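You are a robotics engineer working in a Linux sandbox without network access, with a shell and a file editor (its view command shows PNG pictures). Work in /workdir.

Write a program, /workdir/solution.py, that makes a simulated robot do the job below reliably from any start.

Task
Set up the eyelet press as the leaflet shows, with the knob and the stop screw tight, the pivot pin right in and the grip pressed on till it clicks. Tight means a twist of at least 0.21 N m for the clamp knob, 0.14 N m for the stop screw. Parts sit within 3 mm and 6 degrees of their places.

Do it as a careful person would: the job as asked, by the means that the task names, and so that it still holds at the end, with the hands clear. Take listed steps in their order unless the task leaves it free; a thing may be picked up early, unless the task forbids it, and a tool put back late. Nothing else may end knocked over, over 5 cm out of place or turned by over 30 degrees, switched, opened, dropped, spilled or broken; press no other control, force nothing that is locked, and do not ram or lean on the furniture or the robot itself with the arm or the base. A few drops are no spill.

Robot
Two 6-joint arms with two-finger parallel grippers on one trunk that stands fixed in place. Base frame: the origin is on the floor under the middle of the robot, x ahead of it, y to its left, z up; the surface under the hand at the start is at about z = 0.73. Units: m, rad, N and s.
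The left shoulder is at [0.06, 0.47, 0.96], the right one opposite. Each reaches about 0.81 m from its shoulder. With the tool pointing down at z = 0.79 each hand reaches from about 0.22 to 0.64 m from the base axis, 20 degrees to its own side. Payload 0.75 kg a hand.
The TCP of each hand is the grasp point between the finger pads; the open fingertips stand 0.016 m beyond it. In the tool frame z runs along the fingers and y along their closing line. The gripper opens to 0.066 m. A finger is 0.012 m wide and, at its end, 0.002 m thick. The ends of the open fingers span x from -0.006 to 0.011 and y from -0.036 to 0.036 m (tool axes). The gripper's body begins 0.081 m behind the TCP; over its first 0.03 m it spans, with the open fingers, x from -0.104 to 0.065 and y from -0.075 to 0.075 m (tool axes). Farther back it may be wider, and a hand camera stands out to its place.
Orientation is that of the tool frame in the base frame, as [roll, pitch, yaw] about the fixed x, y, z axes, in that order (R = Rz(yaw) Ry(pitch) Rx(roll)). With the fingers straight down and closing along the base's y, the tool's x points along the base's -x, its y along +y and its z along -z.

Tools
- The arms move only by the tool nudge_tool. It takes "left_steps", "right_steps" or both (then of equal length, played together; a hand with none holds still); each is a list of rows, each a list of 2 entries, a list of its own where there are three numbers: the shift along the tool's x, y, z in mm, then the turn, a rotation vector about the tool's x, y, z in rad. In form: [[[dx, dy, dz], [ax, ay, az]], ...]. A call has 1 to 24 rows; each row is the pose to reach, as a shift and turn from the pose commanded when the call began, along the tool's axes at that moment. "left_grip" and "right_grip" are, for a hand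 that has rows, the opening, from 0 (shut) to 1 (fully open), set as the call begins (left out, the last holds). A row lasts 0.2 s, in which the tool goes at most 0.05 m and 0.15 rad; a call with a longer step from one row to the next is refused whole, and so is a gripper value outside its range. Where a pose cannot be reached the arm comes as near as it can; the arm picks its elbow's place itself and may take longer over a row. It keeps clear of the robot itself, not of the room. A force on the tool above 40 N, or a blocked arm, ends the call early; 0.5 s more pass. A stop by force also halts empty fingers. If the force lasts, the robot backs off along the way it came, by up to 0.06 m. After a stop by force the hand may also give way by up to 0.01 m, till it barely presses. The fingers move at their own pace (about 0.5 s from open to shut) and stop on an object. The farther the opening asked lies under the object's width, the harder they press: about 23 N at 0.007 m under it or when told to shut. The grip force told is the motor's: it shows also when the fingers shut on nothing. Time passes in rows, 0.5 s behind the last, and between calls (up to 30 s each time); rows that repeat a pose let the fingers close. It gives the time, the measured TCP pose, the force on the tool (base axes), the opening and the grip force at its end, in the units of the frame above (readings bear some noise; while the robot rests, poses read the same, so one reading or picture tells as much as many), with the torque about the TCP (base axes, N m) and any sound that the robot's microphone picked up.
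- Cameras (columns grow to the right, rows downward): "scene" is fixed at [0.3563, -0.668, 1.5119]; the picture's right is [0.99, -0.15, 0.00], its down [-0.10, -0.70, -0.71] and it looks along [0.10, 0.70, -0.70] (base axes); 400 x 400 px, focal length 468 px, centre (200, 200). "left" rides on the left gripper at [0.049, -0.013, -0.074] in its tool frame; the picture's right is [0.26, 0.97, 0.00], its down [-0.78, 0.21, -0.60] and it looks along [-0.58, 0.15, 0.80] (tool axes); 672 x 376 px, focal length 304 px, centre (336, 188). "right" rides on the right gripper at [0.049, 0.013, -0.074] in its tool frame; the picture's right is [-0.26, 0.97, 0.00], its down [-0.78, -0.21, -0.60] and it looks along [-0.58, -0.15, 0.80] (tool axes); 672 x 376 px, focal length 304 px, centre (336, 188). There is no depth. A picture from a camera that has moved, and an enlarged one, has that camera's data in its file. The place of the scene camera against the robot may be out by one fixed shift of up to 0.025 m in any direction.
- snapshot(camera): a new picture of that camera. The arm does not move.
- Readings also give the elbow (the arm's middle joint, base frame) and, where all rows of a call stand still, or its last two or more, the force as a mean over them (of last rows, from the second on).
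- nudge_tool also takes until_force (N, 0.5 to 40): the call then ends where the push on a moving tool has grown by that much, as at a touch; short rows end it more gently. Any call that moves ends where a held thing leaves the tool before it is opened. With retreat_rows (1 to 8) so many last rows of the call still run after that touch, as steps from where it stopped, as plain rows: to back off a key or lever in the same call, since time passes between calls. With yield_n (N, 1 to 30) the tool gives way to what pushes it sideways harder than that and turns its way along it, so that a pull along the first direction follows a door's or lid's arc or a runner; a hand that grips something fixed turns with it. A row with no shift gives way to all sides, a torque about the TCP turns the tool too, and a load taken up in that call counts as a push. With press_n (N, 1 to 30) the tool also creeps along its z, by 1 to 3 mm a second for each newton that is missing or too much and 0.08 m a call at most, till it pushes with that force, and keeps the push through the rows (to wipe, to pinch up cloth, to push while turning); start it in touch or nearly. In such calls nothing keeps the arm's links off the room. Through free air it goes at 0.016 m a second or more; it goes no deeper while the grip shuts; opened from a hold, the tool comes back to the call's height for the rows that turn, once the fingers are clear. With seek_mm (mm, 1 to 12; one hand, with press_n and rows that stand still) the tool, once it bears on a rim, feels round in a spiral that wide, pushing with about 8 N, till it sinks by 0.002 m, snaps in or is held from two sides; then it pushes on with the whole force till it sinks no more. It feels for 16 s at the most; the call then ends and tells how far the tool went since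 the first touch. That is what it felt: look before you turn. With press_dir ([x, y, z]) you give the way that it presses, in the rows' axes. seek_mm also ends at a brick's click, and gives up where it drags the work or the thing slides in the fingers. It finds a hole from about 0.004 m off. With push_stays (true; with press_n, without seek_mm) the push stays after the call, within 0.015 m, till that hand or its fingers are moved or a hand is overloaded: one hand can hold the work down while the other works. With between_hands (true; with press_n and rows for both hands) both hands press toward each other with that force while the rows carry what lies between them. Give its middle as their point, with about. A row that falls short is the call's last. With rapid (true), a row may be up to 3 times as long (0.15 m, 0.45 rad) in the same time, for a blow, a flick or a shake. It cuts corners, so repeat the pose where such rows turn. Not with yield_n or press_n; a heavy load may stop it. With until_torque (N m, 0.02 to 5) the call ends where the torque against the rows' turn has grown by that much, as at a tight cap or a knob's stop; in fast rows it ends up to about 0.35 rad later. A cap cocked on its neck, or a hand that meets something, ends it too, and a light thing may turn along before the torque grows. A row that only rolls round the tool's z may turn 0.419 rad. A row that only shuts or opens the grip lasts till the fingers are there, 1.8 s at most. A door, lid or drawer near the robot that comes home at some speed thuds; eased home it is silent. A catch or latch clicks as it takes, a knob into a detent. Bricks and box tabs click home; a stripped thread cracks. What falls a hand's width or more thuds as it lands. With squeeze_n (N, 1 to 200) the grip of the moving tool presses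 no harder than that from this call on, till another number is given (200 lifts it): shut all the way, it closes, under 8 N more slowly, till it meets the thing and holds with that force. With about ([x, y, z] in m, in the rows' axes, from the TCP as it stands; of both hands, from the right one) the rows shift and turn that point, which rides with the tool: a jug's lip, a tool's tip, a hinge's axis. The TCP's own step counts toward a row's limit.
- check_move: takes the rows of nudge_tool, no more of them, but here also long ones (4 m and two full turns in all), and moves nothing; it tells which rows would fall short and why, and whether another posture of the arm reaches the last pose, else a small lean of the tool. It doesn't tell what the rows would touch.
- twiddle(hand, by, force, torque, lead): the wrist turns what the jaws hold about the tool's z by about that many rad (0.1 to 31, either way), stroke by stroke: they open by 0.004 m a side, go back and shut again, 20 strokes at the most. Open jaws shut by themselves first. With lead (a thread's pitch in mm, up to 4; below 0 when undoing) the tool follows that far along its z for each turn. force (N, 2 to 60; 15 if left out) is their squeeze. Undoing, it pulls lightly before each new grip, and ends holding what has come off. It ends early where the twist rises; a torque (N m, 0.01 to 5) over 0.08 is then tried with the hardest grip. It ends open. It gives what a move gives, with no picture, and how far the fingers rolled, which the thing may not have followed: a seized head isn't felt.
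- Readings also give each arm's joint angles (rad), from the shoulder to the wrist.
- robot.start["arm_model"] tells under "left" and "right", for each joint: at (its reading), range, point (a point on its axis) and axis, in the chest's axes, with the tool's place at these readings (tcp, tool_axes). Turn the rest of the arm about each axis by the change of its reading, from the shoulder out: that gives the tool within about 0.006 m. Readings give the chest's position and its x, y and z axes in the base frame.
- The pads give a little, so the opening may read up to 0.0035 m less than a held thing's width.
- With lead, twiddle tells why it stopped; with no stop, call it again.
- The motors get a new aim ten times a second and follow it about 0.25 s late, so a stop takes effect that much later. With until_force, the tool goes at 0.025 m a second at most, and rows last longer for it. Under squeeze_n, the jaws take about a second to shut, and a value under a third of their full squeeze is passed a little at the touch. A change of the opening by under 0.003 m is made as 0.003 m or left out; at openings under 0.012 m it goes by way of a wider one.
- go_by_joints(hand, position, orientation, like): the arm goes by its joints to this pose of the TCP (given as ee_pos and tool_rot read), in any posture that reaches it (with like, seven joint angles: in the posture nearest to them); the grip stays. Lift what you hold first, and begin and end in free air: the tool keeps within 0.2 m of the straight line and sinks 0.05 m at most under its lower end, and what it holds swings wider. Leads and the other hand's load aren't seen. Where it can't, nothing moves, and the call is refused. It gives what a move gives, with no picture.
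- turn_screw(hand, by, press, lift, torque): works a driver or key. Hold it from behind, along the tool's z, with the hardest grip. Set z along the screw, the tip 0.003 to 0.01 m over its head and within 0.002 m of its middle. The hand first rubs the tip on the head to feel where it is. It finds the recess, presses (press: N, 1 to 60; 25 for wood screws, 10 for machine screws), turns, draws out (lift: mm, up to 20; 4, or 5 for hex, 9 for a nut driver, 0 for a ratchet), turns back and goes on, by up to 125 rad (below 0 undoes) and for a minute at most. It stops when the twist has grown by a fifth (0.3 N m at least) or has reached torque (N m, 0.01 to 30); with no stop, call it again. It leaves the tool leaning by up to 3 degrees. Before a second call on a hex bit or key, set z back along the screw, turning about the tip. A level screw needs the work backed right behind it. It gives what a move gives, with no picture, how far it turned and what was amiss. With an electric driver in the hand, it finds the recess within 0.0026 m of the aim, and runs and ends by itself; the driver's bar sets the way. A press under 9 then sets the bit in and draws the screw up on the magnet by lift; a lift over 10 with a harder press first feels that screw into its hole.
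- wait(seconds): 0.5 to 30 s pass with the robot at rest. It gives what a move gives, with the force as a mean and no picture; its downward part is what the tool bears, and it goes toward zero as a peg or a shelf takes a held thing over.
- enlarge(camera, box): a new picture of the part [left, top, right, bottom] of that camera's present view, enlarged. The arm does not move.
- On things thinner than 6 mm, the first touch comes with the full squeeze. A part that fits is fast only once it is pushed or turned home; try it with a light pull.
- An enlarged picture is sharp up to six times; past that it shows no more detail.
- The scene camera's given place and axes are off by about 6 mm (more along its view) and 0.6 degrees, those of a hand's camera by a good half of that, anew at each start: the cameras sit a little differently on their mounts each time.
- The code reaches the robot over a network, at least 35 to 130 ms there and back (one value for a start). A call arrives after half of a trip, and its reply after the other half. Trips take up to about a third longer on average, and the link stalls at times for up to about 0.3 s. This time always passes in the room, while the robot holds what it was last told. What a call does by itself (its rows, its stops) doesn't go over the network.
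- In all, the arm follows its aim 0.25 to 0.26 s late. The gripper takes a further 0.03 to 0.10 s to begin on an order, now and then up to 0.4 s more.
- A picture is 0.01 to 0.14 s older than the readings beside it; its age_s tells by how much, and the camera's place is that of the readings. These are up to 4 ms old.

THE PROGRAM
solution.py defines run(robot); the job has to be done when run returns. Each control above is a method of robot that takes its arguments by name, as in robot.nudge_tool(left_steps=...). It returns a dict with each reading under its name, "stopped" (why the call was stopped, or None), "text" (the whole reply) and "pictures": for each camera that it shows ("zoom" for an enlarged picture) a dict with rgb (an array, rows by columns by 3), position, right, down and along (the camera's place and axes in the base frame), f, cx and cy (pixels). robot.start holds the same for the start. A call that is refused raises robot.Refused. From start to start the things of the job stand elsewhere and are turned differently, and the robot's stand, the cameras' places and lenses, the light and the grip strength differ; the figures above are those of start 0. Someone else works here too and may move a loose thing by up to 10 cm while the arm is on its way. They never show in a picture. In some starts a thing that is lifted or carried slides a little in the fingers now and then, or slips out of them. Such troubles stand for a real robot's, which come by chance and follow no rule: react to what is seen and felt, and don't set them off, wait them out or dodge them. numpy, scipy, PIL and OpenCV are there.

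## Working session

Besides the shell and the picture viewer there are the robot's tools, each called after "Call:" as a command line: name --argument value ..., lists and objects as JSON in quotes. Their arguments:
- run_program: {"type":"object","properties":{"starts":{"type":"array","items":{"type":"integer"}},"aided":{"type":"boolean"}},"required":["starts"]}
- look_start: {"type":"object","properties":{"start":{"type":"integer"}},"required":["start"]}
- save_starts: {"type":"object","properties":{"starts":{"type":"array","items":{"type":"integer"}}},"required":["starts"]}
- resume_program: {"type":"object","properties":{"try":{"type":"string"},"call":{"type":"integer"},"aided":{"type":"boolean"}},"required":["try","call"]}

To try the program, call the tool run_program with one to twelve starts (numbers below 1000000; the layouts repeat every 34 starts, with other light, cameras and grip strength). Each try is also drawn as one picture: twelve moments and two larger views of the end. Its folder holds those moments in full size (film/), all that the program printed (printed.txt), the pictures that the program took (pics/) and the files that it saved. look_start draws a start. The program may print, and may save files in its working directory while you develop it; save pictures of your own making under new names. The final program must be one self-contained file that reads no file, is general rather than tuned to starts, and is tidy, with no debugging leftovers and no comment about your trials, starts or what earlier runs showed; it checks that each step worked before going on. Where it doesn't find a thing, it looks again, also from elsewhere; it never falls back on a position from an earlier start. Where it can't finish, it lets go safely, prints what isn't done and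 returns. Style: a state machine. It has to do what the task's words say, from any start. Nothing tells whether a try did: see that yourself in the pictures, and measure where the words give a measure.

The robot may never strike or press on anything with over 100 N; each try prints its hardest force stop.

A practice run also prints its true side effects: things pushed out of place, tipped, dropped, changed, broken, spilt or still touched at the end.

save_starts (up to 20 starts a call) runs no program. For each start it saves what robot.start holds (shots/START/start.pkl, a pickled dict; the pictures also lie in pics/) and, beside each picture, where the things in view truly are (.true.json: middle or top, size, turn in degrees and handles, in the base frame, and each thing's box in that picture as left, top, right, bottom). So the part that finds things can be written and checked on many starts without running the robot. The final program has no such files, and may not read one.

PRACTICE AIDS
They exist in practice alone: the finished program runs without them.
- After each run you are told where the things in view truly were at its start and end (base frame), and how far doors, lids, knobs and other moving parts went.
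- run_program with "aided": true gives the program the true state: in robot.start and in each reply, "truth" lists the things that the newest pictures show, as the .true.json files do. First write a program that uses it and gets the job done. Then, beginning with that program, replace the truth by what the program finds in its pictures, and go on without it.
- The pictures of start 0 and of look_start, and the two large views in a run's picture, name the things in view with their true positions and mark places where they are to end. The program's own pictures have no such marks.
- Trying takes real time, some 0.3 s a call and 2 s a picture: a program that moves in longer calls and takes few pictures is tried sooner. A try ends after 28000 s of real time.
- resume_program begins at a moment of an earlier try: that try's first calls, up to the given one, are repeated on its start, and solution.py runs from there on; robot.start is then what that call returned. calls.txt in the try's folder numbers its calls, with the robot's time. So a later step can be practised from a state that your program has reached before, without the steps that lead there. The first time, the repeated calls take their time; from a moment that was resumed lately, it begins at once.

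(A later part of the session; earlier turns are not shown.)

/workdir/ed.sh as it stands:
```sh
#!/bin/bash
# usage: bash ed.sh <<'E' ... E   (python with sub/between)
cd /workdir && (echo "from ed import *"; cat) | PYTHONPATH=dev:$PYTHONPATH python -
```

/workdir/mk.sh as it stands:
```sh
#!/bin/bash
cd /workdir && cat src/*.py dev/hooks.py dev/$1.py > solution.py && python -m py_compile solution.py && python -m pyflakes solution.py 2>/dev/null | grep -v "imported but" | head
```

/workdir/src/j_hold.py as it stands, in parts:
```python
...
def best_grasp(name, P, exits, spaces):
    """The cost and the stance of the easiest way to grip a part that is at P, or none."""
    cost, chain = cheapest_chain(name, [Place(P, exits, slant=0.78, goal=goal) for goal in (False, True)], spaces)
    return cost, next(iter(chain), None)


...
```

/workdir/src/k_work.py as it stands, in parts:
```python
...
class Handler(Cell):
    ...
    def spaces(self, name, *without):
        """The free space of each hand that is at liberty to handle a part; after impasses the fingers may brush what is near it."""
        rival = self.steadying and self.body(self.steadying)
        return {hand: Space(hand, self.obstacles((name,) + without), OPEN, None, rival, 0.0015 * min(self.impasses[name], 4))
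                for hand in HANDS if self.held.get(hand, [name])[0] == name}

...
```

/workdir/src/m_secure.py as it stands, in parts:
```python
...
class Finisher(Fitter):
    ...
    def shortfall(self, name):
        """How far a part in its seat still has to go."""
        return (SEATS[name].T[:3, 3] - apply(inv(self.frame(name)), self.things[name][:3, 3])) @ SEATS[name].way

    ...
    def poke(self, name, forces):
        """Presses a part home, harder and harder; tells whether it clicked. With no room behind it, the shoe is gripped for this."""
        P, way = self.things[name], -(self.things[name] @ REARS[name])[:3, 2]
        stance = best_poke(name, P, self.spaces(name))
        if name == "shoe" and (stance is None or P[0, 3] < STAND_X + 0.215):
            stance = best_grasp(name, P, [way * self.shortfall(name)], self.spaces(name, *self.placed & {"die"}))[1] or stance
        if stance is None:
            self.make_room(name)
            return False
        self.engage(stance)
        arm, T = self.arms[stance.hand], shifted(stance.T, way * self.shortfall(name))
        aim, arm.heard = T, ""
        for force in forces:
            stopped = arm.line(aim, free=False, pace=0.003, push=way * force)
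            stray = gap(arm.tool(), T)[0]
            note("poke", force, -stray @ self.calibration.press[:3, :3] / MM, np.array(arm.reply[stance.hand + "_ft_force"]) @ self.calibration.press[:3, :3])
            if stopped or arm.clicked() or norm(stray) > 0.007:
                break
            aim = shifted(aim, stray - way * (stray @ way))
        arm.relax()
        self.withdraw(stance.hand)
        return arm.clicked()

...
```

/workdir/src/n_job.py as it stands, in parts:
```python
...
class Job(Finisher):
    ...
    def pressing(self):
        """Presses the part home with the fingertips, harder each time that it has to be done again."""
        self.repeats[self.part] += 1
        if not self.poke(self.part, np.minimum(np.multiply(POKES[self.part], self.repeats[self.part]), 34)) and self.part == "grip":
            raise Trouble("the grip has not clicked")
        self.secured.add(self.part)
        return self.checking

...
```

```bash
cd /workdir && sed -n 112,275p src/j_hold.py && cat dev/t15.py && ls runs | tail -3
```

```text
class Place:
    """A pose P of a part, the shifts by which it gets clear, the hands that may serve it and how far their jaws may slant.

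    A part that is let go there comes to rest at the place that it settles to. The rival is where the other arm will be.
    The rolls are the angles by which closing jaws may turn the part about its length, and turn is how far it is to be screwed in.
    """

    def __init__(self, P, exits, hands=HANDS, slant=0.1, seated=False, goal=False, settles=None, rival=None, rolls=(0,), turn=0):
        self.P, self.exits, self.hands, self.slant, self.rival, self.rolls = P, exits, hands, slant, rival, rolls
        self.seated, self.goal, self.settles, self.turn = seated, goal or seated, settles or self, turn


class Stance:
    """The tool's pose T where a hand takes a part from a place or leaves it there."""

    def __init__(self, hand, hold, T, place, roll=0.0):
        self.hand, self.hold, self.T, self.place, self.roll = hand, hold, T, place, roll
        self.q = inverse(hand, T)
        self.cost = strain(self.q, hold.slack) + (0 if place.seated else 8 * T[2, 1] ** 2) + 60 * roll ** 2
        self.checked, self.opening, self.back = False, OPEN, EZ

    def screwed(self, angle):
        """The stance after the part has been turned clockwise."""
        return Stance(self.hand, self.hold, turned(self.T, -EZ * angle, self.place.P[:3, 3]), self.place)

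    def passage(self, space, shifts, width):
        """The worst cost met when the tool is shifted so."""
        worst, last, slack = 0.0, self.q, self.hold.slack
        for d in shifts:
            q = inverse(self.hand, shifted(self.T, d))
            if not comfortable(q, slack) or np.abs(q - last).max() > 0.8:
                return math.inf
            worst, last = max(worst, space.crowding(q, width, self.hold.least) + strain(q, slack) - strain(self.q, slack)), q
            if worst == math.inf:
                break
        return worst

    def blinded(self, space, name):
        """Whether a thing hides the part from the hand's camera while it is held before its seat."""
        T = shifted(self.T, self.place.exits[0])
        return any(shape.hides(apply(back @ T, [PINCH]), apply(back @ T, CAMERA[self.hand][:3, 3]), 0).any()
                   for shape, back, _ in space.obstacles if shape is SHAPES[name])

    def check(self, space):
        """Adds the cost of nearby things, and settles how wide the fingers open and how the empty hand comes and goes."""
        self.checked, space = True, copy.copy(space)
        space.rival, space.unbrushed = space.rival or self.place.rival, self.place.seated and SHAPES["press"]
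        extra, self.opening = min((space.crowding(self.q, self.hold.width + play, self.hold.least) + cost, self.hold.width + play)
                                  for play, cost in ((0.02, 0), (0.012, 0.5), (0.007, 2)))
        if extra < math.inf:
            ways = [(-self.T[:3, 2], 0), (unit(EZ - self.T[:3, 1] * self.T[2, 1]), 0.7)]
            coming, self.back = min(((self.passage(space, np.outer((0.012, 0.03, 0.06), way), self.opening) + cost, way)
                                     for way, cost in ways), key=lambda option: option[0])
            stops = [np.zeros(3)] + self.place.exits
            shifts = [d for a, b in zip(stops, stops[1:]) for d in np.linspace(a, b, int(norm(b - a) / 0.025) + 2)]
            extra += (coming + self.passage(space, shifts, self.hold.width)) / 2
            if self.place.seated and self.place.exits:
                extra += 4 * self.blinded(space, "press") + 10 * self.blinded(space, "knob")
            if self.place.turn:
                extra += self.screwed(self.place.turn).passage(space, stops[:1], self.opening) / 2
        self.cost += extra
        if self.place.seated:
            self.cost += max(self.cost - 5, 0)


def cheapest_chain(name, places, spaces, held=None):
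    """The cost and the stances, taking and leaving by turns, that bring a part from the first place, or a hand, to a goal.

    Stances are checked against the surroundings only when they come into question.
    """
    grips = [held] * bool(held) + [(hand, hold) for hand in spaces for hold in holds(name)]
    table = {}
    for i, place in enumerate(places):
        poses = np.array([spun(A, roll) for A in alike(name, place.P) for roll in place.rolls])
        for k, (hand, hold) in enumerate(grips):
            served = hand in place.hands and (place.settles is place or hold.width < 0.014)
            tools = poses[:len(poses) * served] @ inv(hold.G)
            slant = max(place.slant, 0.8 if held and k == 0 else 0)
            fit = np.flatnonzero((tools[:, 2, 2] < (0.2 if place.seated else -0.3)) & (np.abs(tools[:, 2, 1]) < slant))
            table[i, k] = sorted((Stance(hand, hold, tools[n], place, place.rolls[n % len(place.rolls)]) for n in fit),
                                 key=lambda stance: stance.cost)
    onward = np.array([math.inf if place.goal else 0 for place in places])
    source = [places.index(place.settles) for place in places]
    costs = np.array([[table[i, k][0].cost if table[i, k] else math.inf for k in range(len(grips))] for i in range(len(places))])
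    fees = np.array([hold.cost + 7 for _, hold in grips])
    while True:
        in_hand = [np.r_[0, np.full(len(grips) - 1, math.inf)] if held else costs[0] + fees]
        lying = [(in_hand[0] + costs).min(1)]
        for _ in range(3):
            in_hand.append(((lying[-1] + onward)[:, None] + costs[source]).min(0) + fees)
            lying.append((in_hand[-1] + costs).min(1))
        total, moves, place = min((lying[n][i], n, i) for n in range(4) for i in np.flatnonzero(onward))
        if total == math.inf:
            return total, []
        cells = []
        for n in range(moves, -1, -1):
            k = (in_hand[n] + costs[place]).argmin()
            cells.append((place, k))
            place = (lying[n - 1] + onward + costs[source, k]).argmin() if n else 0
            cells += [(source[place], k)] * bool(n or not held)
        cell = next((cell for cell in cells[-1:] + cells if not table[cell][0].checked), None)
        if cell is None:
            return total, [table[cell][0] for cell in cells[::-1]]
        table[cell][0].check(spaces[grips[cell[1]][0]])
        table[cell].sort(key=lambda stance: stance.cost)
        costs[cell] = table[cell][0].cost


def best_sweep(name, P, spaces):
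    """The stances, in clockwise order, of the longest easy stroke that turns a part which stands at P."""
    best = (math.inf, [])
    for hand, hold in [(hand, hold) for hand in spaces for hold in holds(name) if hold.firm]:
        ring = [Stance(hand, hold, A @ inv(hold.G), Place(P, [], seated=True)) for A in alike(name, P, NOTCH)[::-1]]
        costs = [s.cost + spaces[hand].crowding(s.q, hold.width + 0.012) if s.cost < best[0] else math.inf for s in ring]
        for first in range(len(ring)):
            worst = costs[first]
            for n in range(1, 19):
                last, worst = (first + n) % len(ring), max(worst, costs[(first + n) % len(ring)])
                if worst == math.inf or np.abs(ring[last].q - ring[last - 1].q).max() > 0.5:
                    break
                cost = worst + 4 * (1 + hold.G[2, 2]) + 70 / n
                if cost < best[0]:
                    best = (cost, (ring * 2)[first:first + n + 1])
    return best[1]


def best_poke(name, P, spaces):
    """The easiest stance in which shut fingertips bear on the rear end of a part that sits at P."""
    rear, options = P @ REARS[name], []
    place = Place(rear, [rear[:3, 2] * 0.015], seated=True)
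    for hand, lean in itertools.product(spaces, range(-60, 61, 15)):
        R = tool_axes(0, lean * DEG)
        tip = np.array([2.6 + 4.9 * np.sign(lean), 0, 16.2]) * MM
        hold = Hold(inv(pose(R, -R @ tip)), 0)
        for stance in [Stance(hand, hold, A @ inv(hold.G), place) for A in alike("pin", rear)]:
            if stance.cost < math.inf:
                cost = stance.cost + stance.passage(spaces[hand], [np.zeros(3)] + place.exits, 0) + 2 * (lean / 60) ** 2
                options += [(-cost, stance)] * bool(cost < math.inf)
    return next(iter(best_of(options, 1)), None)


def best_grasp(name, P, exits, spaces):
    """The cost and the stance of the easiest way to grip a part that is at P, or none."""
    cost, chain = cheapest_chain(name, [Place(P, exits, slant=0.78, goal=goal) for goal in (False, True)], spaces)
    return cost, next(iter(chain), None)


def best_rake(name, P, shift, spaces):
    """The easiest stance from which shut fingertips can push a part that lies at P along the bench by a shift."""
    shape, options = SHAPES[name], []
    line = np.r_[middle(name, P)[:2], lowest(name, P) + 0.0055] - np.outer(np.arange(0, 0.12, 0.002), unit(shift))
    behind = line[np.flatnonzero(shape.distance(apply(inv(P), line)) < RAKE_RUN_UP)[-1]]
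    place, hold = Place(P, [shift + unit(shift) * RAKE_RUN_UP]), Hold(None, 0)
    for hand, space in spaces.items():
        whole = copy.copy(space)
        whole.obstacles = space.obstacles + [(shape, inv(P), middle(name, P))]
        for yaw, tilt, roll in itertools.product(range(0, 360, 15), range(10, 71, 10), range(0, 360, 30)):
            R = tool_axes(yaw * DEG, tilt * DEG) @ rot(EZ * roll * DEG)
            stance = Stance(hand, hold, pose(R, behind - R @ FINGERTIP), place)
            if stance.cost < min([20] + [-score for score, _ in options]):
                stance.cost += stance.passage(whole, np.outer((0, 0.015, 0.035), -R[:, 2]), 0) + 100 * norm(behind - line[0])
                stance.cost += stance.passage(space, np.outer((0.3, 0.6, 1), place.exits[0]), 0)
                options += [(-stance.cost, stance)] * bool(stance.cost < math.inf)
    return next(iter(best_of(options, 1)), None)
class DevJob(Job):
    def checking(self):
        n=self.part
        if 'knob' in self.secured: return self.finishing
        try: return Job.checking(self)
        finally: tr(self,n)
def run(robot):
    robot=Spy(robot);now=robot.r.start;R='/workdir/runs/%s_start%d/'%({216:'056',294:'071',43:'066',73:'053'}[start_no()],start_no())
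    c,_=restore(robot,DevJob,R+'state_end.pkl');DEV.cell=c
    s=pickle.load(open(R+'state_sur.pkl','rb'))['cell'];P=c.calibration.press
    for k in ('troubles','repeats','searches','last_seen','unwanted','way_out'): setattr(c,k,s[k])
    c.impasses.clear();c.things=dict(s['things']);c.held.clear();c.unseen=set();c.reviewed=False;c.certainty={}
    for n in('shoe','die','knob'): c.things[n]=SEATS[n].before(P,.013*(n=='knob'))
    c.placed={'shoe','die','knob'};c.checked={'shoe'};c.secured={'shoe'};c.hand='left';c.moving='knob';DEV.calls=300
    for a in c.arms.values(): a.read(now);a.knocks=0;a.opening=a.told=a.width;a.reset()
    c.calibrating=c.choosing
    try: c.run()
    except Exception: note(traceback.format_exc());print('CRASH')
    del c.calibrating
    dump(c,'end',DEV.truth)
071_start294
071_start295
072_start294
```

```bash
cd /workdir && cat rg.sh && W=170 bash rg.sh 072 294 425 446 | head -60; sed -n '1,400p' runs/072_start294/calls.txt | tail -1 | cut -c1-200; wc -l runs/072_start294/calls.txt
```

```text
# rg.sh run start from to : log lines between call numbers
awk -v a=$3 -v b=$4 '{n=substr($1,2)+0; if(n>=a&&n<=b)print}' runs/$1_start$2/log.txt | sed "s/  */ /g; s/\[ /[/g; s/ \]/]/g; s/{'foot_top_z': //" | grep -vE "${X:-record| press | near |STATE| ways }" | grep -E "${G:-.}" | cut -c1-${W:-150}
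[427] seated shoe 0.807 545 0.807 5 [-9.8 -0.06 -0.16] [-0.05 -0.06 0.] 0.797
[427] TRUE shoe [-43.16 -1.93 18.48] yaw -90 tilt 0 
[436] MOVED shoe by [10. -0. 0.] tilt 0 0 since 435
[436] MOVED die by [11. -0. 0.] tilt 0 0 since 435
[436] poke 1.5 [0.35 0.06 -1.12] [-6.89 18.5 3.6]
[437] poke 3 [0.74 -0.41 0.25] [-8. 11.1 -0.6]
[440] MOVED shoe by [-10. -1. -1.] tilt 1 0 since 439
[440] MOVED die by [51.98 -63.02 -16.] tilt 1 90 since 439
[441] MOVED die by [-23.02 -44.99 0.] tilt 90 90 since 440
[446] seated shoe 0.873 389 0.873 5 [-9.52 -0.06 -0.09] [-0.03 0.04 0.] 0.686
[446] TRUE shoe [-43.25 -2.85 18.48] yaw -90 tilt 0 
[446] TROUBLE the shoe is not right in 
400 1044.9 s nudge_tool
940 runs/072_start294/calls.txt
```

```bash
cd /workdir && cat src/g_arm.py
```

```text
# -------------------------------------------------------------------- arms

OPEN, EMPTY = 0.066, 0.0025
PINCH = np.array([0.002, 0, 0.008])
PARKED = np.array([-0.5, -0.5, 2.0, 0.0, 1.6, 0.0])
# A joint rests off its command by: a constant, a share of its load, its friction, and friction that grows with the load.
LAG = np.array([[0, 0, 4, 0], [4, 2.6, 11, 1.4], [0, 2.2, 4, 1.8], [0, 8, 4.5, 3], [0, 6, 6, 2], [0, 0, 5, 0]]) * MM
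LAG_SPREAD = np.array([[1, 0, 1, 0], [3, 0.7, 3, 0.4], [4, 1.5, 3, 0.8], [1, 3, 1, 2], [1, 4, 1, 2], [1, 1, 1, 1]]) * MM
STIFFNESS = np.array([90, 135, 200, 40, 80, 14])
LAG_NOISE = np.array([1.3, 1.7, 2.2, 3.5, 3.0, 3.5]) * MM
MASSES = {"shoe": 0.2, "ram": 0.15, "lever": 0.2}


class Trouble(Exception):
    """A step did not go as planned."""


def joint_load(hand, q, held):
    """Torque about each joint of the arm's weight and that of the part it holds, if any."""
    P, axes, T = joint_frames(hand, q)
    lumps = [(2, 0.8, 0.3 * P[1] + 0.7 * P[2]), (3, 0.75, (P[2] + P[4]) / 2), (5, 0.12, P[4] + 0.045 * T[:3, 2]),
             (6, 0.7, apply(T, (-0.012, 0, -0.11)))]
    if held:
        lumps.append((6, MASSES.get(held[0], 0.03), middle(held[0], T @ held[1])))
    torque = np.zeros(6)
    for last, mass, centre in lumps:
        torque[:last] += 9.81 * mass * np.cross(centre - P[:last], axes[:last])[:, 2]
    return torque


def skid_way(hand, q, point, way):
    """The direction in which a point of the tool strays when it is held up on its way; shorter where it hardly strays."""
    moves = twists(*joint_frames(hand, q)[:2], point)[:3]
    give = moves / STIFFNESS @ moves.T @ way
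    stray = way - give / (give @ way)
    return stray / max(norm(stray), 0.15)


class Arm:
    """One arm. It is told true joint angles and leads its soft joints by as much as they lag."""

    def __init__(self, robot, hand, calibration, held, arms):
        self.robot, self.hand, self.calibration, self.held, self.arms = robot, hand, calibration, held, arms
        self.lag, self.doubt = LAG.copy(), np.array([np.diag(s ** 2) for s in LAG_SPREAD])
        self.way, self.command, self.opening, self.told, self.heard = np.zeros(6), None, OPEN, OPEN, ""
        self.read(robot.start)
        self.aim, self.stated_mount, self.looks, self.drift, self.knocks = self.q, CAMERA[hand], 0, np.zeros(3), 0

    def read(self, reply):
        self.reply, self.width = reply, round(float(reply[self.hand + "_grip_width"]), 4)
        R = Rotation.from_euler("xyz", reply[self.hand + "_tool_rot"]).as_matrix()
        self.q, self.stated = np.delete(reply[self.hand + "_joint angles"], 2), pose(R, reply[self.hand + "_ee_pos"])
        self.read_pose(self.stated)
        self.heard += " ".join(line for line in reply.get("text", "").splitlines() if line.startswith("heard"))

    def clicked(self):
        return "snap" in self.heard or "click" in self.heard

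    def read_pose(self, T):
        q = inverse(self.hand, T, self.q)
        if q is not None and np.abs(q - self.q).max() < 0.2:
            self.q = q

    def read_camera(self, picture):
        """Takes a later reading of the arm from the camera's pose that is stated with a picture."""
        axes = np.c_[picture["right"], picture["down"], picture["along"]]
        camera, self.looks = pose(Rotation.from_matrix(axes).as_matrix(), picture["position"]), self.looks + 1
        self.stated_mount = blend(self.stated_mount, inv(self.stated) @ camera, 1 / self.looks)
        self.read_pose(camera @ inv(self.stated_mount))

    def angles(self):
        return self.calibration.true_angles(self.hand, self.q)

    def tool(self):
        return forward(self.hand, self.angles())

    def camera(self):
        return self.tool() @ self.calibration.mount[self.hand]

    def lag_terms(self, q, way):
        load = joint_load(self.hand, q, self.held.get(self.hand))
        return np.c_[np.ones(6), load, -way, -way * np.abs(load)]

    def at_ease(self):
        """The command under which the arm stays where it is and presses on nothing."""
        return self.q - (self.lag_terms(self.q, np.zeros(6)) * self.lag).sum(1)

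    def reset(self):
        """Sets the motors' command outright, as it is not known at first or after either arm was stopped."""
        self.command = self.at_ease()
        T = forward(self.hand, self.command)
        try:
            self.read(self.robot.go_by_joints(hand=self.hand, position=T[:3, 3].tolist(), like=np.insert(self.command, 2, 0).tolist(),
                                              orientation=Rotation.from_matrix(T[:3, :3]).as_euler("xyz").tolist()))
        except self.robot.Refused:
            self.command = self.q
        self.aim, self.way = self.q, np.zeros(6)

    def relax(self):
        self.send([self.at_ease()])
        self.aim, self.way = self.q, np.zeros(6)

    def send(self, commands, **options):
        """Plays motor commands as rows, once the fingers have moved; tells why they were cut short, if they were."""
        poses, last = [self.command] * int(self.opening != self.told), self.command
        self.told = self.opening
        for command in commands:
            d, w = gap(forward(self.hand, last), forward(self.hand, command))
            n = int(max(norm(d) / 0.045, norm(w) / 0.135)) + 1
            poses += list(np.linspace(last, command, n + 1)[1:])
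            last = command
        for first in range(0, len(poses), 24):
            back, batch = inv(forward(self.hand, self.command)), poses[first:first + 24]
            steps = [back @ forward(self.hand, q) for q in batch]
            rows = [[(T[:3, 3] / MM).tolist(), rotvec(T[:3, :3]).tolist()] for T in steps]
            self.read(self.robot.nudge_tool(**{self.hand + "_steps": rows, self.hand + "_grip": self.opening / OPEN}, **options))
            self.command = batch[-1]
            reason = self.reply["stopped"] or "out of reach" in self.reply["text"] and "a pose was out of reach"
            if reason:
                self.knocks += "force" in reason
                self.arms[OTHER[self.hand]].reset()
                self.reset()
                return reason
        return None

    def follow(self, path, pace=0.035, free=True, push=(0, 0, 0), **options):
        """Goes through true postures, so far a row; a free move, one that touches nothing, teaches the lag."""
        start = self.q if free else self.aim
        commands, last = [], start
        for posture in path:
            posture = self.calibration.motor_angles(self.hand, posture)
            n = int(norm((posture - last) * LEVERS) / pace) + 1
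            for q in np.linspace(last, posture, n + 1)[1:]:
                way = np.clip(self.way + (posture - last) / n / LAG_NOISE, -1, 1)
                if np.abs(way - self.way)[:3].max() > 1 and norm(posture - last) / n > 0.006:
                    here = q - (posture - last) / n
                    commands.append(here - (self.lag_terms(here, 0.8 * way) * self.lag).sum(1))
                self.way = way
                commands.append(q - (self.lag_terms(q, way) * self.lag).sum(1))
            last = posture
        points, axes, T = joint_frames(self.hand, last)
        commands = list(commands + np.dot(push, twists(points, axes, apply(T, PINCH))[:3]) / STIFFNESS)
        end, self.aim = commands.pop(), last
        before = commands[-1] if commands else self.command
        reason = self.send(commands + [before + (end - before) * s for s in (0.6, 0.88, 1, 1)], **options)
        if free and not reason and norm(gap(forward(self.hand, self.q), T)[0]) > 0.022:
            reason = "it ended far from its aim"
            self.reset()
        if free and reason:
            raise Trouble("the " + self.hand + " arm was stopped: " + reason.split("): ")[-1].split(";")[0])
        if free:
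            self.learn(norm(last - start))
        return reason

    def learn(self, travel):
        terms = self.lag_terms(self.q, self.way)
        for j in range(6):
            self.doubt[j, 0, 0] += (LAG_SPREAD[j, 0] * (0.35 + min(travel, 1))) ** 2
            gain = self.doubt[j] @ terms[j] / (terms[j] @ self.doubt[j] @ terms[j] + LAG_NOISE[j] ** 2)
            self.lag[j] += gain * np.clip(self.q[j] - self.aim[j], -0.015, 0.015)
            self.doubt[j] -= np.outer(gain, terms[j] @ self.doubt[j])
        self.lag = np.clip(self.lag, LAG - 5 * LAG_SPREAD, LAG + 5 * LAG_SPREAD)

    def postures(self, poses, start=None):
        """True joint angles along straight lines through the poses."""
        q = self.calibration.true_angles(self.hand, self.aim) if start is None else start
        path, last = [], forward(self.hand, q)
        for T in poses:
            d, w = gap(last, T)
            n = int(max(norm(d) / 0.015, norm(w) / 0.1)) + 1
            for i in range(1, n + 1):
                ahead = inverse(self.hand, blend(last, T, i / n), q)
                if ahead is None or np.abs(ahead - q).max() > 0.9 or not comfortable(ahead, -0.08):
                    raise Trouble("the " + self.hand + " arm cannot follow a line")
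                path.append(q := ahead)
            last = T
        return path

    def line(self, *poses, pace=0.008, free=True, **options):
        return self.follow(self.postures(poses, self.angles() if free else None), pace, free, **options)

    def settle(self, T, point=(0, 0, 0.008), limit=0.0006, tries=5):
        """Repeats a move until a point of the tool is within limit (one, or one for each base axis) of its place."""
        for _ in range(tries):
            if norm((apply(T, point) - apply(self.tool(), point)) / limit) < 1 and norm(gap(T, self.tool())[1]) < DEG:
                return
            self.line(T)

    def grip(self, opening, squeeze=200):
        self.opening = min(opening, OPEN)
        self.send([self.command], squeeze_n=squeeze)
```

```bash
cd /workdir && sed -n '450,466p' runs/072_start294/calls.txt | cut -c1-200; ls runs/072_start294; ls runs/072_start294/dbg | awk -F_ '$1>=425 && $1<=447' | head -20; X=zzzz W=170 bash rg.sh 072 294 427 441; sed -n 1,80p dev/hooks.py | cut -c1-220
```

```text
450 1181.7 s nudge_tool
451 1181.8 s snapshot
452 1184.9 s nudge_tool
453 1186.3 s nudge_tool
454 1187.7 s nudge_tool
455 1189.3 s nudge_tool
456 1190.5 s nudge_tool
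457 1192.9 s nudge_tool
458 1194.3 s nudge_tool
459 1195.1 s nudge_tool
460 1195.9 s nudge_tool
461 1196.9 s nudge_tool
462 1199.7 s nudge_tool
463 1205.8 s nudge_tool
464 1211.2 s nudge_tool
465 1212.8 s nudge_tool
466 1212.8 s snapshot
calls.txt
dbg
film
film.png
log.txt
pics
printed.txt
solution.py
state_end.pkl
0427_027_seated_shoe.jpg
0446_028_seated_shoe.jpg
[427] press left 0.648 743 [-0.49 -1.13 0.53]
[427] seated shoe 0.807 545 0.807 5 [-9.8 -0.06 -0.16] [-0.05 -0.06 0.] 0.797
[427] TRUE shoe [-43.16 -1.93 18.48] yaw -90 tilt 0 
[427] STATE pressing shoe
[430] press left 0.75 389 [0.33 -0.17 0.2]
[436] MOVED shoe by [10. -0. 0.] tilt 0 0 since 435
[436] MOVED die by [11. -0. 0.] tilt 0 0 since 435
[436] poke 1.5 [0.35 0.06 -1.12] [-6.89 18.5 3.6]
[437] poke 3 [0.74 -0.41 0.25] [-8. 11.1 -0.6]
[440] MOVED shoe by [-10. -1. -1.] tilt 1 0 since 439
[440] MOVED die by [51.98 -63.02 -16.] tilt 1 90 since 439
[441] MOVED die by [-23.02 -44.99 0.] tilt 90 90 since 440
[441] STATE checking shoe

# ---- dev hooks
import os,time,pickle,traceback
np.set_printoptions(precision=2,suppress=True,linewidth=170)
class DEV: calls=0;t0=time.time();n=0;log=open('log.txt','w',buffering=1);truth={};simt=0;rt=0
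def note(*a):
    print('[%d]'%DEV.calls,*[('%.3g'%v if abs(v)<100 else '%.1f'%v) if isinstance(v,(float,np.floating)) else v for v in a],file=DEV.log)
def show(tag,view,items=(),others=(),on=True):
    if not on: return
    im=(255*(view.rgb/255.)**(1/1.5)).astype(np.uint8)
    cols=[(255,255,0),(0,255,0),(255,0,255),(0,255,255),(255,0,0),(255,255,255)]
    for k,(shape,T) in enumerate(items):
        for u,v in np.rint(view.project(apply(T,shape.P[view.samples(shape,T,others,3000)]))[0]).astype(int): im[v,u]=cols[k%6]
    os.makedirs('dbg',exist_ok=True);DEV.n+=1;cv2.imwrite('dbg/%04d_%03d_%s.jpg'%(DEV.calls,DEV.n,tag),im[...,::-1],[1,92])
class Spy:
    def __init__(s,r): s.__dict__['r']=r
    def __getattr__(s,k):
        a=getattr(s.r,k)
        if k in('start','Refused'): return a
        def f(**kw):
            DEV.calls+=1;t=time.time();r=a(**kw);DEV.rt+=time.time()-t
            for t in r.get('truth') or []:
                o=DEV.truth.get(t['name']);c=getattr(DEV,'cell',None);n=NT.get(t['name'])
                if o and c and n and c.calibration.press is not None and not c.holder(n) and not o.get('held') and (norm(np.subtract(o['centre'],t['centre']))>.0015 or abs(o['tilt']-t['tilt'])>2):
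                    note('MOVED',n,'by',np.subtract(t['centre'],o['centre'])@c.calibration.press[:3,:3]/MM,'tilt',o['tilt'],t['tilt'],'since',o['at'])
                DEV.truth[t['name']]=dict(t,at=DEV.calls,held=bool(c and n and c.holder(n)))
            if r.get('stopped'): note('STOPPED',k,r['stopped'])
            if k not in('snapshot','enlarge'):
                ex=[l for l in r['text'].split('\n') if not l.startswith(('time_s','left_','right_','chest','left joints','right joints','stops so far','stopped in'))]
                if ex: note('TEXT',ex)
            return r
        return f
def dump(cell,tag,extra=None):
    r=cell.robot;cell.robot=None
    for a in cell.arms.values(): a.robot=None
    d=dict(cell={k:v for k,v in vars(cell).items() if k not in('arms','calibration','robot','stances','stance','pickups','booked')},cal=vars(cell.calibration),arms={h:{k:v for k,v in vars(a).items() if k not in('robot','
    pickle.dump(d,open('state_%s.pkl'%tag,'wb'));note('DUMP',tag,'real',round(time.time()-DEV.t0),'robot',round(DEV.rt))
    cell.robot=r
    for a in cell.arms.values(): a.robot=r
def restore(robot,cls,path):
    d=pickle.load(open(path,'rb'));robot.r.start=d['start'];cell=cls(robot)
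    vars(cell).update(d['cell']);vars(cell.calibration).update(d['cal'])
    for h in HANDS: vars(cell.arms[h]).update(d['arms'][h],held=cell.held)
    DEV.calls=d['calls'];return cell,d['extra']
TN={'die':'eyelet die','knob':'clamp knob','screw':'stop screw','spring':'return spring','ram':'press ram','pin':'pivot pin','grip':'lever grip','lever':'press lever','shoe':'die shoe','rack':'tooling rack','rest':'lever
NT={v:k for k,v in TN.items()}
def start_no(): return int(os.getcwd().split('start')[1].split('_')[0])
def tr(c,n):
    t=DEV.truth.get(TN[n])
    if t: note('TRUE',n,apply(inv(c.calibration.press),t['centre'])/MM,'yaw',t['yaw'],'tilt',t['tilt'],'')
def ft(c,h,tag=''):
    r=c.arms[h].reply;R=c.calibration.press[:3,:3];a=c.arms[h]
    note('FT',tag,h,'F',np.array(r[h+'_ft_force'])@R,'M',np.array(r[h+'_torque'])@R,'pinch',apply(inv(c.calibration.press)@a.tool(),PINCH)/MM,'dq',np.round((a.q-a.aim)/MM),'w',a.width/MM)
def where(c,h):
    n,G=c.held[h];X=inv(c.calibration.press)@c.arms[h].tool()@G
    note('HELD',n,'at',X[:3,3]/MM,'z',X[:3,2]/DEG,'x',X[:3,0]/DEG if n in('shoe','lever') else '')
DEV.moves=[]
def _follow(s,path,pace=0.035,free=True,push=(0,0,0),_f=Arm.follow,**o):
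    q0,c0,lag,n0=s.q,s.command,s.lag.copy(),DEV.calls
    r=_f(s,path,pace,free,push,**o)
    DEV.moves.append(dict(n0=n0,n=DEV.calls,hand=s.hand,free=free,pace=pace,push=push,q0=q0,c0=c0,q=s.q,c=s.command,aim=s.aim,way=s.way,lag=lag,held=s.held.get(s.hand),stopped=r,raw=s.reply[s.hand+'_joint angles'],F=s.re
    return r
Arm.follow=_follow
def setup(robot,run,call):
    robot=Spy(robot);now=robot.start
    c,_=restore(robot,Job,'/workdir/runs/%s/state_end.pkl'%run);DEV.cell=c;DEV.calls=call
    M=[m for m in pickle.load(open('/workdir/runs/%s/moves.pkl'%run,'rb')) if m['n']<=call]
    c.held.clear();c.way_out={};c.steadying=None
    for h,a in c.arms.items():
        a.read(now);m=[m for m in M if m['hand']==h][-1]
        a.command,a.aim,a.way,a.lag=m['c'],m['aim'],m['way'],m['lag']
        if m['held']: c.held[h]=m['held']
        a.opening=a.told=0 if m['held'] else OPEN
    return c
```

```bash
cd /workdir && G="MOVED|poke|TROUBLE|TRUE|STATE (press|restor|insert|tight)|gripped" X=zzzz W=120 bash rg.sh 072 294 300 940 | head -90; sed -n 18,82p src/j_hold.py
```

```text
[321] TRUE die [-14.37 -0.79 31.56] yaw -147.0 tilt 34 
[321] TROUBLE the die is not in its seat 
[326] STATE restoring die
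[349] gripped knob 26.5 32
[374] gripped die 20.6 31.6
[399] gripped die 20.4 32
[401] STATE inserting die
[424] TRUE die [-10.07 -2.03 25.54] yaw 60 tilt 0 
[427] TRUE shoe [-43.16 -1.93 18.48] yaw -90 tilt 0 
[427] STATE pressing shoe
[436] MOVED shoe by [10. -0. 0.] tilt 0 0 since 435
[436] MOVED die by [11. -0. 0.] tilt 0 0 since 435
[436] poke 1.5 [0.35 0.06 -1.12] [-6.89 18.5 3.6]
[437] poke 3 [0.74 -0.41 0.25] [-8. 11.1 -0.6]
[440] MOVED shoe by [-10. -1. -1.] tilt 1 0 since 439
[440] MOVED die by [51.98 -63.02 -16.] tilt 1 90 since 439
[441] MOVED die by [-23.02 -44.99 0.] tilt 90 90 since 440
[446] TRUE shoe [-43.25 -2.85 18.48] yaw -90 tilt 0 
[446] TROUBLE the shoe is not right in 
[449] TRUE shoe [-43.25 -2.77 18.49] yaw -90 tilt 0 
[449] STATE pressing shoe
[460] MOVED shoe by [10. -0. 3.] tilt 0 1 since 459
[460] poke 3 [-0.05 0.16 1.1] [-9.79 18.5 2.6]
[461] poke 6 [0.05 -0.03 0.69] [-16.99 20.01 6.1]
[464] MOVED shoe by [0. 0. -2.] tilt 1 0 since 463
[470] TRUE shoe [-33.27 -1.71 18.53] yaw -91 tilt 0 
[479] gripped knob 26.4 31.8
[481] STATE inserting knob
[554] TRUE die [28.63 -109.64 10.55] yaw 59 tilt 90 
[554] TROUBLE the die is not in its seat 
[584] STATE restoring die
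[604] gripped knob 26.4 32.2
[616] MOVED knob by [-6. 0. 0.] tilt 90 90 since 615
[628] gripped die 20.4 31.8
[653] gripped die 20.4 32
[655] STATE inserting die
[755] TRUE die [-0.63 -2.63 25.63] yaw 14 tilt 0 
[764] gripped knob 26.4 32.4
[766] STATE inserting knob
[798] TRUE die [-0.6 -2.62 25.54] yaw 13 tilt 0 
[802] TRUE knob [-60.58 -1.51 30.51] yaw -59 tilt 0 
[802] STATE tightening knob
        return turned(P, -frame[:3, 0] * self.dip, P[:3, 3])


NOTCH = 7.5
FORWARD = rot(-EZ * 90 * DEG) @ LEVEL
SEATS = {"shoe": Seat("press", None, (0.4, 0, 14.3), EX, 58.5, 53.4), "die": Seat("shoe", None, (0.4, 0, 14.2), -EZ, 13.3, 9.8, 1),
         "knob": Seat("shoe", None, (-59.85, 0, 5.6), -EZ, 22, 18, 15.5), "screw": Seat("press", None, (0, -38, 111), -EZ, 13, 9, 5.2),
         "spring": Seat("press", None, (0, 0, 120), -EZ, 7, 3), "ram": Seat("press", None, (0, 0, 46), -EZ, 106, 100),
         "lever": Seat("press", FORWARD, (0, 44, 164), (0, 1, -0.17), 29, 24, hands=["right"], dip=3),
         "pin": Seat("press", rot(EZ * math.pi) @ LEVEL, (14.5, 44, 164), EX, 33, 29, 8, hands=["left"]),
         "grip": Seat("lever", FORWARD, (0, -95.5, 164), EY, 38, 33.3, 18.5)}
# Where each part may be pinched: how far along it (mm), its width there (mm), and the cost of that choice.
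PINCHES = {"shoe": [(-50, 29.8, 0), (-60, 29.8, 2), (-35, 29.8, 0), (-20, 29.8, 1)],
           "die": [(15, 22, 0), (17.5, 22, 0.5), (12, 22, 1.5), (4, 12.3, 4)],
           "knob": [(32.5, 27.2, 0), (35.5, 27.2, 1.5), (29, 27.2, 2), (11, 5.4, 7)],
           "screw": [(28, 21.2, 0), (31, 21.2, 2), (12.5, 10.5, 5)], "spring": [(17, 21.5, 0)],
           "ram": [(105, 26, 0), (70, 13.9, 4)], "lever": [(78, 12.1, 0), (92, 12.1, 3), (82, 15.3, 1), (95, 15.3, 2)],
           "pin": [(39.5, 17.8, 0), (43, 17.8, 1.5)], "grip": [(31, 21.3, 0), (42, 21.3, 2)]}
REARS = {"shoe": pose(rot(-EY * 90 * DEG), (-0.086, 0, 0.005)), "pin": pose(None, (0, 0, 0.047)), "grip": pose(None, (0, 0, 0.064))}
END_ON = {"shoe": 0, "spring": 0, "die": 1, "lever": 20}
ODD_LEANS = {"shoe": (-15, -5, 5, 15), "die": (-55, 55)}
DEPTHS = {"shoe": (13,), "lever": (7, 11.5, 13.5)}
FINGERTIP, RAKE_RUN_UP = np.array([2, 0, 16.5]) * MM, 0.014


class Hold:
    """A way to hold a part: the part's pose G in the tool's frame, and its width between the fingers.

    A hold that is only planned has to leave some leeway, since it will come out a little differently.
    """

    def __init__(self, G, width, cost=0.0, firm=False, planned=True):
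        self.G, self.width, self.cost, self.firm = G, width, cost, firm
        self.slack, self.least = (0.0, 0.001) if planned else (-0.05, -0.0003)


@lru_cache(maxsize=None)
def holds(name):
    """The ways to pinch a part.

    They cost more if the hand's camera misses the leading end or sees it end on, or if a finger comes close to a head.
    """
    found = []
    for (along, width, cost), lean in itertools.product(PINCHES[name], [*range(-170, 171, 10), *ODD_LEANS.get(name, ())]):
        for depth, yaw in itertools.product(DEPTHS.get(name, (7, 11.5)), (0,) if name in TURNED else (0, math.pi)):
            R, pinch = tool_axes(yaw, lean * DEG), np.array([0, 0, along], float)
            if name == "lever":
                R = rot(EZ * 90 * DEG * (width > 13)) @ LEVEL @ R
            if name == "shoe":
                pinch = np.array([along, 0, 3.5 * math.cos(lean * DEG) + 5.6 * abs(math.sin(lean * DEG)) + 2.9])
            G = inv(pose(R, (pinch - R @ (2.2, 0, depth)) * MM))
            balls = hand_balls("left", round(width) + 2)
            centres, radii = apply(inv(G), balls[:, :3]), balls[:, 3] - 0.0025 * (balls[:, 3] > 0.0025)
            clear, well_clear = ((SHAPES[name].distance(centres + EZ * d) > radii).all() for d in (0, 0.0025))
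            if clear and (name in TURNED or abs(lean) <= 70):
                tip = apply(inv(CAMERA["left"]), G[:3, 3] + G[:3, 0] * 0.02 * (name == "shoe"))
                aspect = math.acos(abs(unit(PINCH - CAMERA["left"][:3, 3]) @ G[:3, 2])) / DEG
                blind = 4 * (abs(tip[1]) > 0.55 * tip[2]) + np.interp(aspect, (12, 25), (END_ON.get(name, 5), 0))
                ideal = 70 if name in ("pin", "grip") else 0
                awkward = 2 * (not well_clear) + 0.2 * (depth - 7) + ((abs(lean) - ideal) / 70) ** 2
                if blind < 12:
                    found.append(Hold(G, width * MM, cost + blind + awkward, cost == 0 and depth == 7 and abs(lean) <= 70))
    return found
```

```bash
cd /workdir && sed -n 17,175p src/k_work.py
```

```text
class Handler(Cell):
    """Takes parts up and puts them down."""

    def __init__(self, robot):
        super().__init__(robot)
        self.placed, self.trodden, self.last_seen, self.booked = set(), np.zeros((0, 2)), {}, {}
        self.impasses, self.pickups = collections.Counter(), {}

    def holder(self, name):
        return next((hand for hand, (held, _) in self.held.items() if held == name), None)

    def frame(self, name):
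        """The press's pose as it is implied by what a part goes into."""
        host, press = SEATS[name].host, self.calibration.press
        if host not in self.placed:
            return press
        return matched(host, self.things[host], press @ SEATS[host].T) @ inv(SEATS[host].T)

    def ground(self):
        """The edges of the stretch of bench on which things have been seen to stand."""
        corners = [apply(T, np.vstack(SHAPES[n].pieces)[::3])[:, :2] for n, T in self.things.items() if n in RESTS]
        corners += [self.trodden, apply(self.calibration.press, [(-0.2, -0.12, 0), (-0.2, 0.25, 0), (0.05, 0, 0)])[:, :2]]
        hull = ConvexHull(np.vstack(corners))
        self.trodden = hull.points[hull.vertices]
        return hull.equations

    def stations(self, name, count, goal, drop):
        """Places where a part may be put down: at so many clear spots for each hand and for both, other ones after each impasse."""
        edges, shape = self.ground(), SHAPES[name]
        taken = self.obstacles([name])
        if name != "shoe" and "shoe" not in self.placed:
            taken.append((SHAPES["shoe"], shifted(SEATS["shoe"].before(self.calibration.press, 0.08), -EZ * 0.014)))

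        def room(P):
            inside = -(P[:, :2] @ edges[:, :2].T + edges[:, 2]).max(1)
            return np.min([s.distance(apply(inv(T), P)) for s, T in taken] + [3 * inside + 0.06], axis=0)

        cells = np.array([(x, y, BENCH_Z + 0.005) for x in np.arange(0.25, 0.62, 0.01) for y in np.arange(-0.4, 0.45, 0.01)])
        if self.impasses[name]:
            cells = np.random.default_rng(self.impasses[name]).choice(cells, len(cells) // 5)
        tight = np.maximum(0.07 + shape.radius - room(cells), 0) ** 2 * 40 + np.interp(cells[:, 0], (0.25, 0.28, 0.33), (0.17, 0.05, 0))
        tight += 2 * np.maximum(-0.15 - apply(inv(self.calibration.press), cells)[:, 0], 0)
        reach = [np.abs(np.linalg.norm((cells - SHOULDER[hand])[:, :2], axis=1) - 0.42) for hand in HANDS]
        turns = [rot(EZ * yaw * DEG) @ rot(EY * tilt * DEG) for tilt in LAID[name] + (100,) * (name == "die" and count > 1)
                 for yaw in range(0, 360, 30 if tilt % 180 or name == "shoe" else 360)]
        places = []
        for far in (reach + [np.maximum(*reach)]) * count:
            spot = cells[(tight + far).argmin()]
            tight += 10 * (np.linalg.norm(cells - spot, axis=1) < 0.055)
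            for R in turns:
                if room(apply(laid(name, R, spot), shape.P[::len(shape.P) // 60])).min() > 0.008:
                    places.append(Place(shifted(laid(name, R, spot), EZ * drop), [LIFT], goal=goal))
                    for roll in (-1, 1) * (name == "lever" and not goal):
                        places.append(Place(laid(name, R @ rot(EZ * roll * 90 * DEG), spot), [LIFT]))
                        tipped = shifted(laid(name, R @ rot(EZ * roll * 52 * DEG), spot), EZ * 0.005)
                        places.append(Place(tipped, [LIFT], slant=0.8, settles=places[-1]))
        return places

    def spaces(self, name, *without):
        """The free space of each hand that is at liberty to handle a part; after impasses the fingers may brush what is near it."""
        rival = self.steadying and self.body(self.steadying)
        return {hand: Space(hand, self.obstacles((name,) + without), OPEN, None, rival, 0.0015 * min(self.impasses[name], 4))
                for hand in HANDS if self.held.get(hand, [name])[0] == name}

    def way_back(self, name):
        """The shift that takes a part out of its seat, or None if it is not in there."""
        seat, frame = SEATS[name], self.frame(name)
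        way, d = frame[:3, :3] @ seat.way, gap(matched(name, self.things[name], frame @ seat.T), frame @ seat.T)[0]
        return way * (d @ way - seat.entry) if -0.004 < d @ way < seat.rim and norm(np.cross(d, way)) < 0.004 else None

    def resting_place(self, name):
        """Where a part lies. It leaves its seat the way it came, and near the press it is lifted no higher than need be."""
        T = self.things[name]
        if self.way_back(name) is not None:
            return Place(T, [self.way_back(name)], slant=0.75, turn=-12 * DEG * (name in TWISTS and T[2, 2] > 0.995))
        cramped = SHAPES["press"].distance(apply(inv(self.calibration.press), [middle(name, T)]))[0] < 0.03
        lift = EZ * 0.05 if name == "ram" else EZ * (0.022 if name == "knob" else 0.013) if cramped else LIFT
        rolls = (0, -8, 8, -15, 15) if name == "lever" else (0, -5, 5) if name in TURNED and self.impasses[name] else (0,)
        return Place(T, [lift], slant=0.75, rolls=np.multiply(rolls, DEG))

    def plan(self, name, aside=False, without=(), drop=0.0):
        """Stances that bring a part to its seat, or only out of the way; more places on the bench are tried as need be."""
        frame, seat = self.frame(name), SEATS[name]
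        hand = self.holder(name)
        held = hand and (hand, Hold(squared(name, self.held[hand][1]), self.arms[hand].width + 0.001, planned=False))
        spaces = self.spaces(name, *without)
        release = STARTED if name == "shoe" and frame[0, 3] < STAND_X + 0.215 else seat.release
        out, chain = frame[:3, :3] @ seat.way * (release - seat.entry), []
        for count in (0, 1, 4):
            places = [] if held else [self.resting_place(name)]
            places += self.stations(name, count, aside, drop)
            if not aside:
                places.append(Place(seat.offered(frame, release), [out] + [out + EZ * 0.02] * (name == "shoe"), seat.hands,
                                    slant=2, seated=True, rival=self.booked.get(MATES.get(name)), turn=8 * DEG * (name == "screw")))
            if any(place.goal for place in places):
                cost, chain = cheapest_chain(name, places, spaces, held)
                if cost < (18, 36)[count > 0] - 8 * bool(held):
                    break
        if chain and name in MATES and not aside:
            last = chain[-1]
            self.booked[name] = body_balls(last.hand, last.q, last.opening)
        return chain

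    def plan_past_others(self, name):
        """A part and its stances: this one, or first a loose one that lies on it, in its way in or in the hands' way."""
        seat, frame = SEATS[name], self.frame(name)
        loose = [other for other in SEATS if other in self.things and other != name and other not in self.placed]
        swept = [(seat.before(frame, d), 0.004) for d in np.linspace(0, seat.entry, 4)]
        if name in self.things:
            swept += [(shifted(self.things[name], EZ * rise), 0.0015) for rise in (0.005, 0.015)]

        def clearance(other):
            P = apply(self.things[other], SHAPES[other].P[::9])
            return min(SHAPES[name].distance(apply(inv(T), P)).min() - margin for T, margin in swept)

        loose.sort(key=clearance)
        for other in itertools.takewhile(lambda other: clearance(other) < 0, loose):
            if chain := self.plan(other, aside=True):
                return other, chain
        own = self.plan(name)
        if not own or max(stance.cost for stance in own) > 12:
            near = [other for other in loose if clearance(other) < 0.09]
            for other in near:
                easier = self.plan(name, without=[other] if own else near)
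                if easier and (not own or max(stance.cost for stance in easier) < 8) and (chain := self.plan(other, aside=True)):
                    return other, chain
        return name, own

    def make_room(self, name):
        """Counts an impasse with a part, and gives up some of the safety margin of a zone to which the part lies close."""
        self.impasses[name] += 1
        for zone, step in (("backdrop", (0.025, 0, -0.012)), ("leaflet", EX * 0.004 * (self.impasses[name] <= 4))):
            if name in self.things and SHAPES[zone].distance(apply(inv(self.things[zone]), [middle(name, self.things[name])]))[0] < 0.05:
                self.things[zone] = self.things[zone] @ pose(None, step)

    def aimed(self, name, stance):
        """The tool's pose for a stance, by the latest sight of the part, which has to agree with the plan."""
        T = matched(name, spun(self.things[name], stance.roll), stance.T @ stance.hold.G) @ inv(stance.hold.G)
        if norm(gap(T, stance.T)[0]) > 0.006 or norm(gap(T, stance.T)[1]) > 10 * DEG:
            raise Trouble("the " + name + " lies otherwise than was thought")
        return T

    def forget(self, name):
        self.last_seen[name] = self.things.pop(name)
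        self.certainty.pop(name, None)

    def refresh(self, hand, name):
        """Looks closely at a resting part. If it is gone it is forgotten, and so is a board that has gone with it."""
        if self.sharpen(hand, name):
            return
        for board in [board for board in BOARDS if board in self.things]:
            under = [(SHAPES[board], self.things[board])]
            load = [part for part in SEATS if part in self.things and floor_under(middle(part, self.things[part]), under) > BENCH_Z]
            if name in load and not self.sharpen(hand, board):
                for thing in set(load + [board]) - {name}:
                    self.forget(thing)
        self.forget(name)
        raise Trouble("the " + name + " is not where it was")
```

View /workdir/runs/072_start294/dbg/0427_027_seated_shoe.jpg

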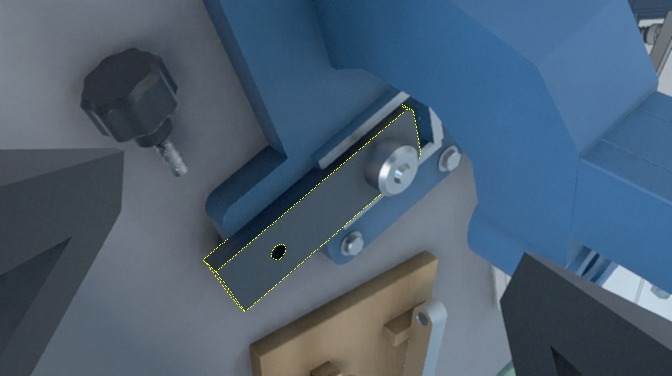

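```bash
cd /workdir && bash ed.sh <<'E'
sub('m_','''            stance = best_grasp(name, P, [way * self.shortfall(name)], self.spaces(name, *self.placed & {"die"}))[1] or stance
''','''            stroke = min(self.shortfall(name), 0.015 if "die" in self.placed else math.inf)
            stance = best_grasp(name, P, [way * stroke], self.spaces(name))[1] or stance
''')
sub('n_','''        self.repeats[self.part] += 1
        if not self.poke(''','''        self.repeats[self.part] += 1
        self.checked -= {"die"} if self.part == "shoe" else set()
        if not self.poke(''')
E
./mk.sh t15 && echo ok
```

```text
ok
```

Call:
resume_program --try "071_start294" --call 321 --aided true

```text
start 294: the program ran to its end; ended at 1954 s after 531 calls; force stops 0; side effects: none; picture: runs/073_start294/film.png
truly, at the start (base frame, m): die shoe middle [0.227, 0.089, 0.735], turned -101.0 degrees; eyelet die middle [0.228, 0.09, 0.752], turned 94.0 degrees; return spring middle [0.276, 0.256, 0.755], turned -16.0 degrees; press ram middle [0.38, 0.23, 0.797], turned -91.0 degrees; press lever middle [0.326, -0.269, 0.762], turned 124.0 degrees; pivot pin middle [0.277, -0.191, 0.755], turned -111.0 degrees; clamp knob middle [0.473, 0.208, 0.744], turned 37.0 degrees; stop screw middle [0.325, 0.107, 0.741], turned 143.0 degrees; lever grip middle [0.243, -0.29, 0.759], turned -111.0 degrees; eyelet press leaflet middle [0.529, -0.103, 0.863], turned -89.0 degrees; tooling rack middle [0.317, 0.204, 0.752], turned -91.0 degrees; lever rest middle [0.287, -0.259, 0.742], turned -111.0 degrees
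truly, at the end (base frame, m): die shoe middle [0.331, -0.079, 0.759], turned -3.0 degrees; return spring middle [0.276, 0.256, 0.755], turned -16.0 degrees; press lever middle [0.326, -0.269, 0.762], turned 124.0 degrees; pivot pin middle [0.277, -0.191, 0.755], turned -111.0 degrees; clamp knob middle [0.175, -0.042, 0.74], turned 9.0 degrees; lever grip middle [0.243, -0.29, 0.759], turned -111.0 degrees; board cover middle [0.319, -0.654, 0.743], turned 0.0 degrees
Trouble while fitting the die: the die is not in its seat
Trouble while fitting the die: the knob was not found
Trouble while fitting the die: there is no way to handle the die
Not fitted, or not confirmed: shoe, die, knob, screw, spring, ram, lever, pin, grip
```

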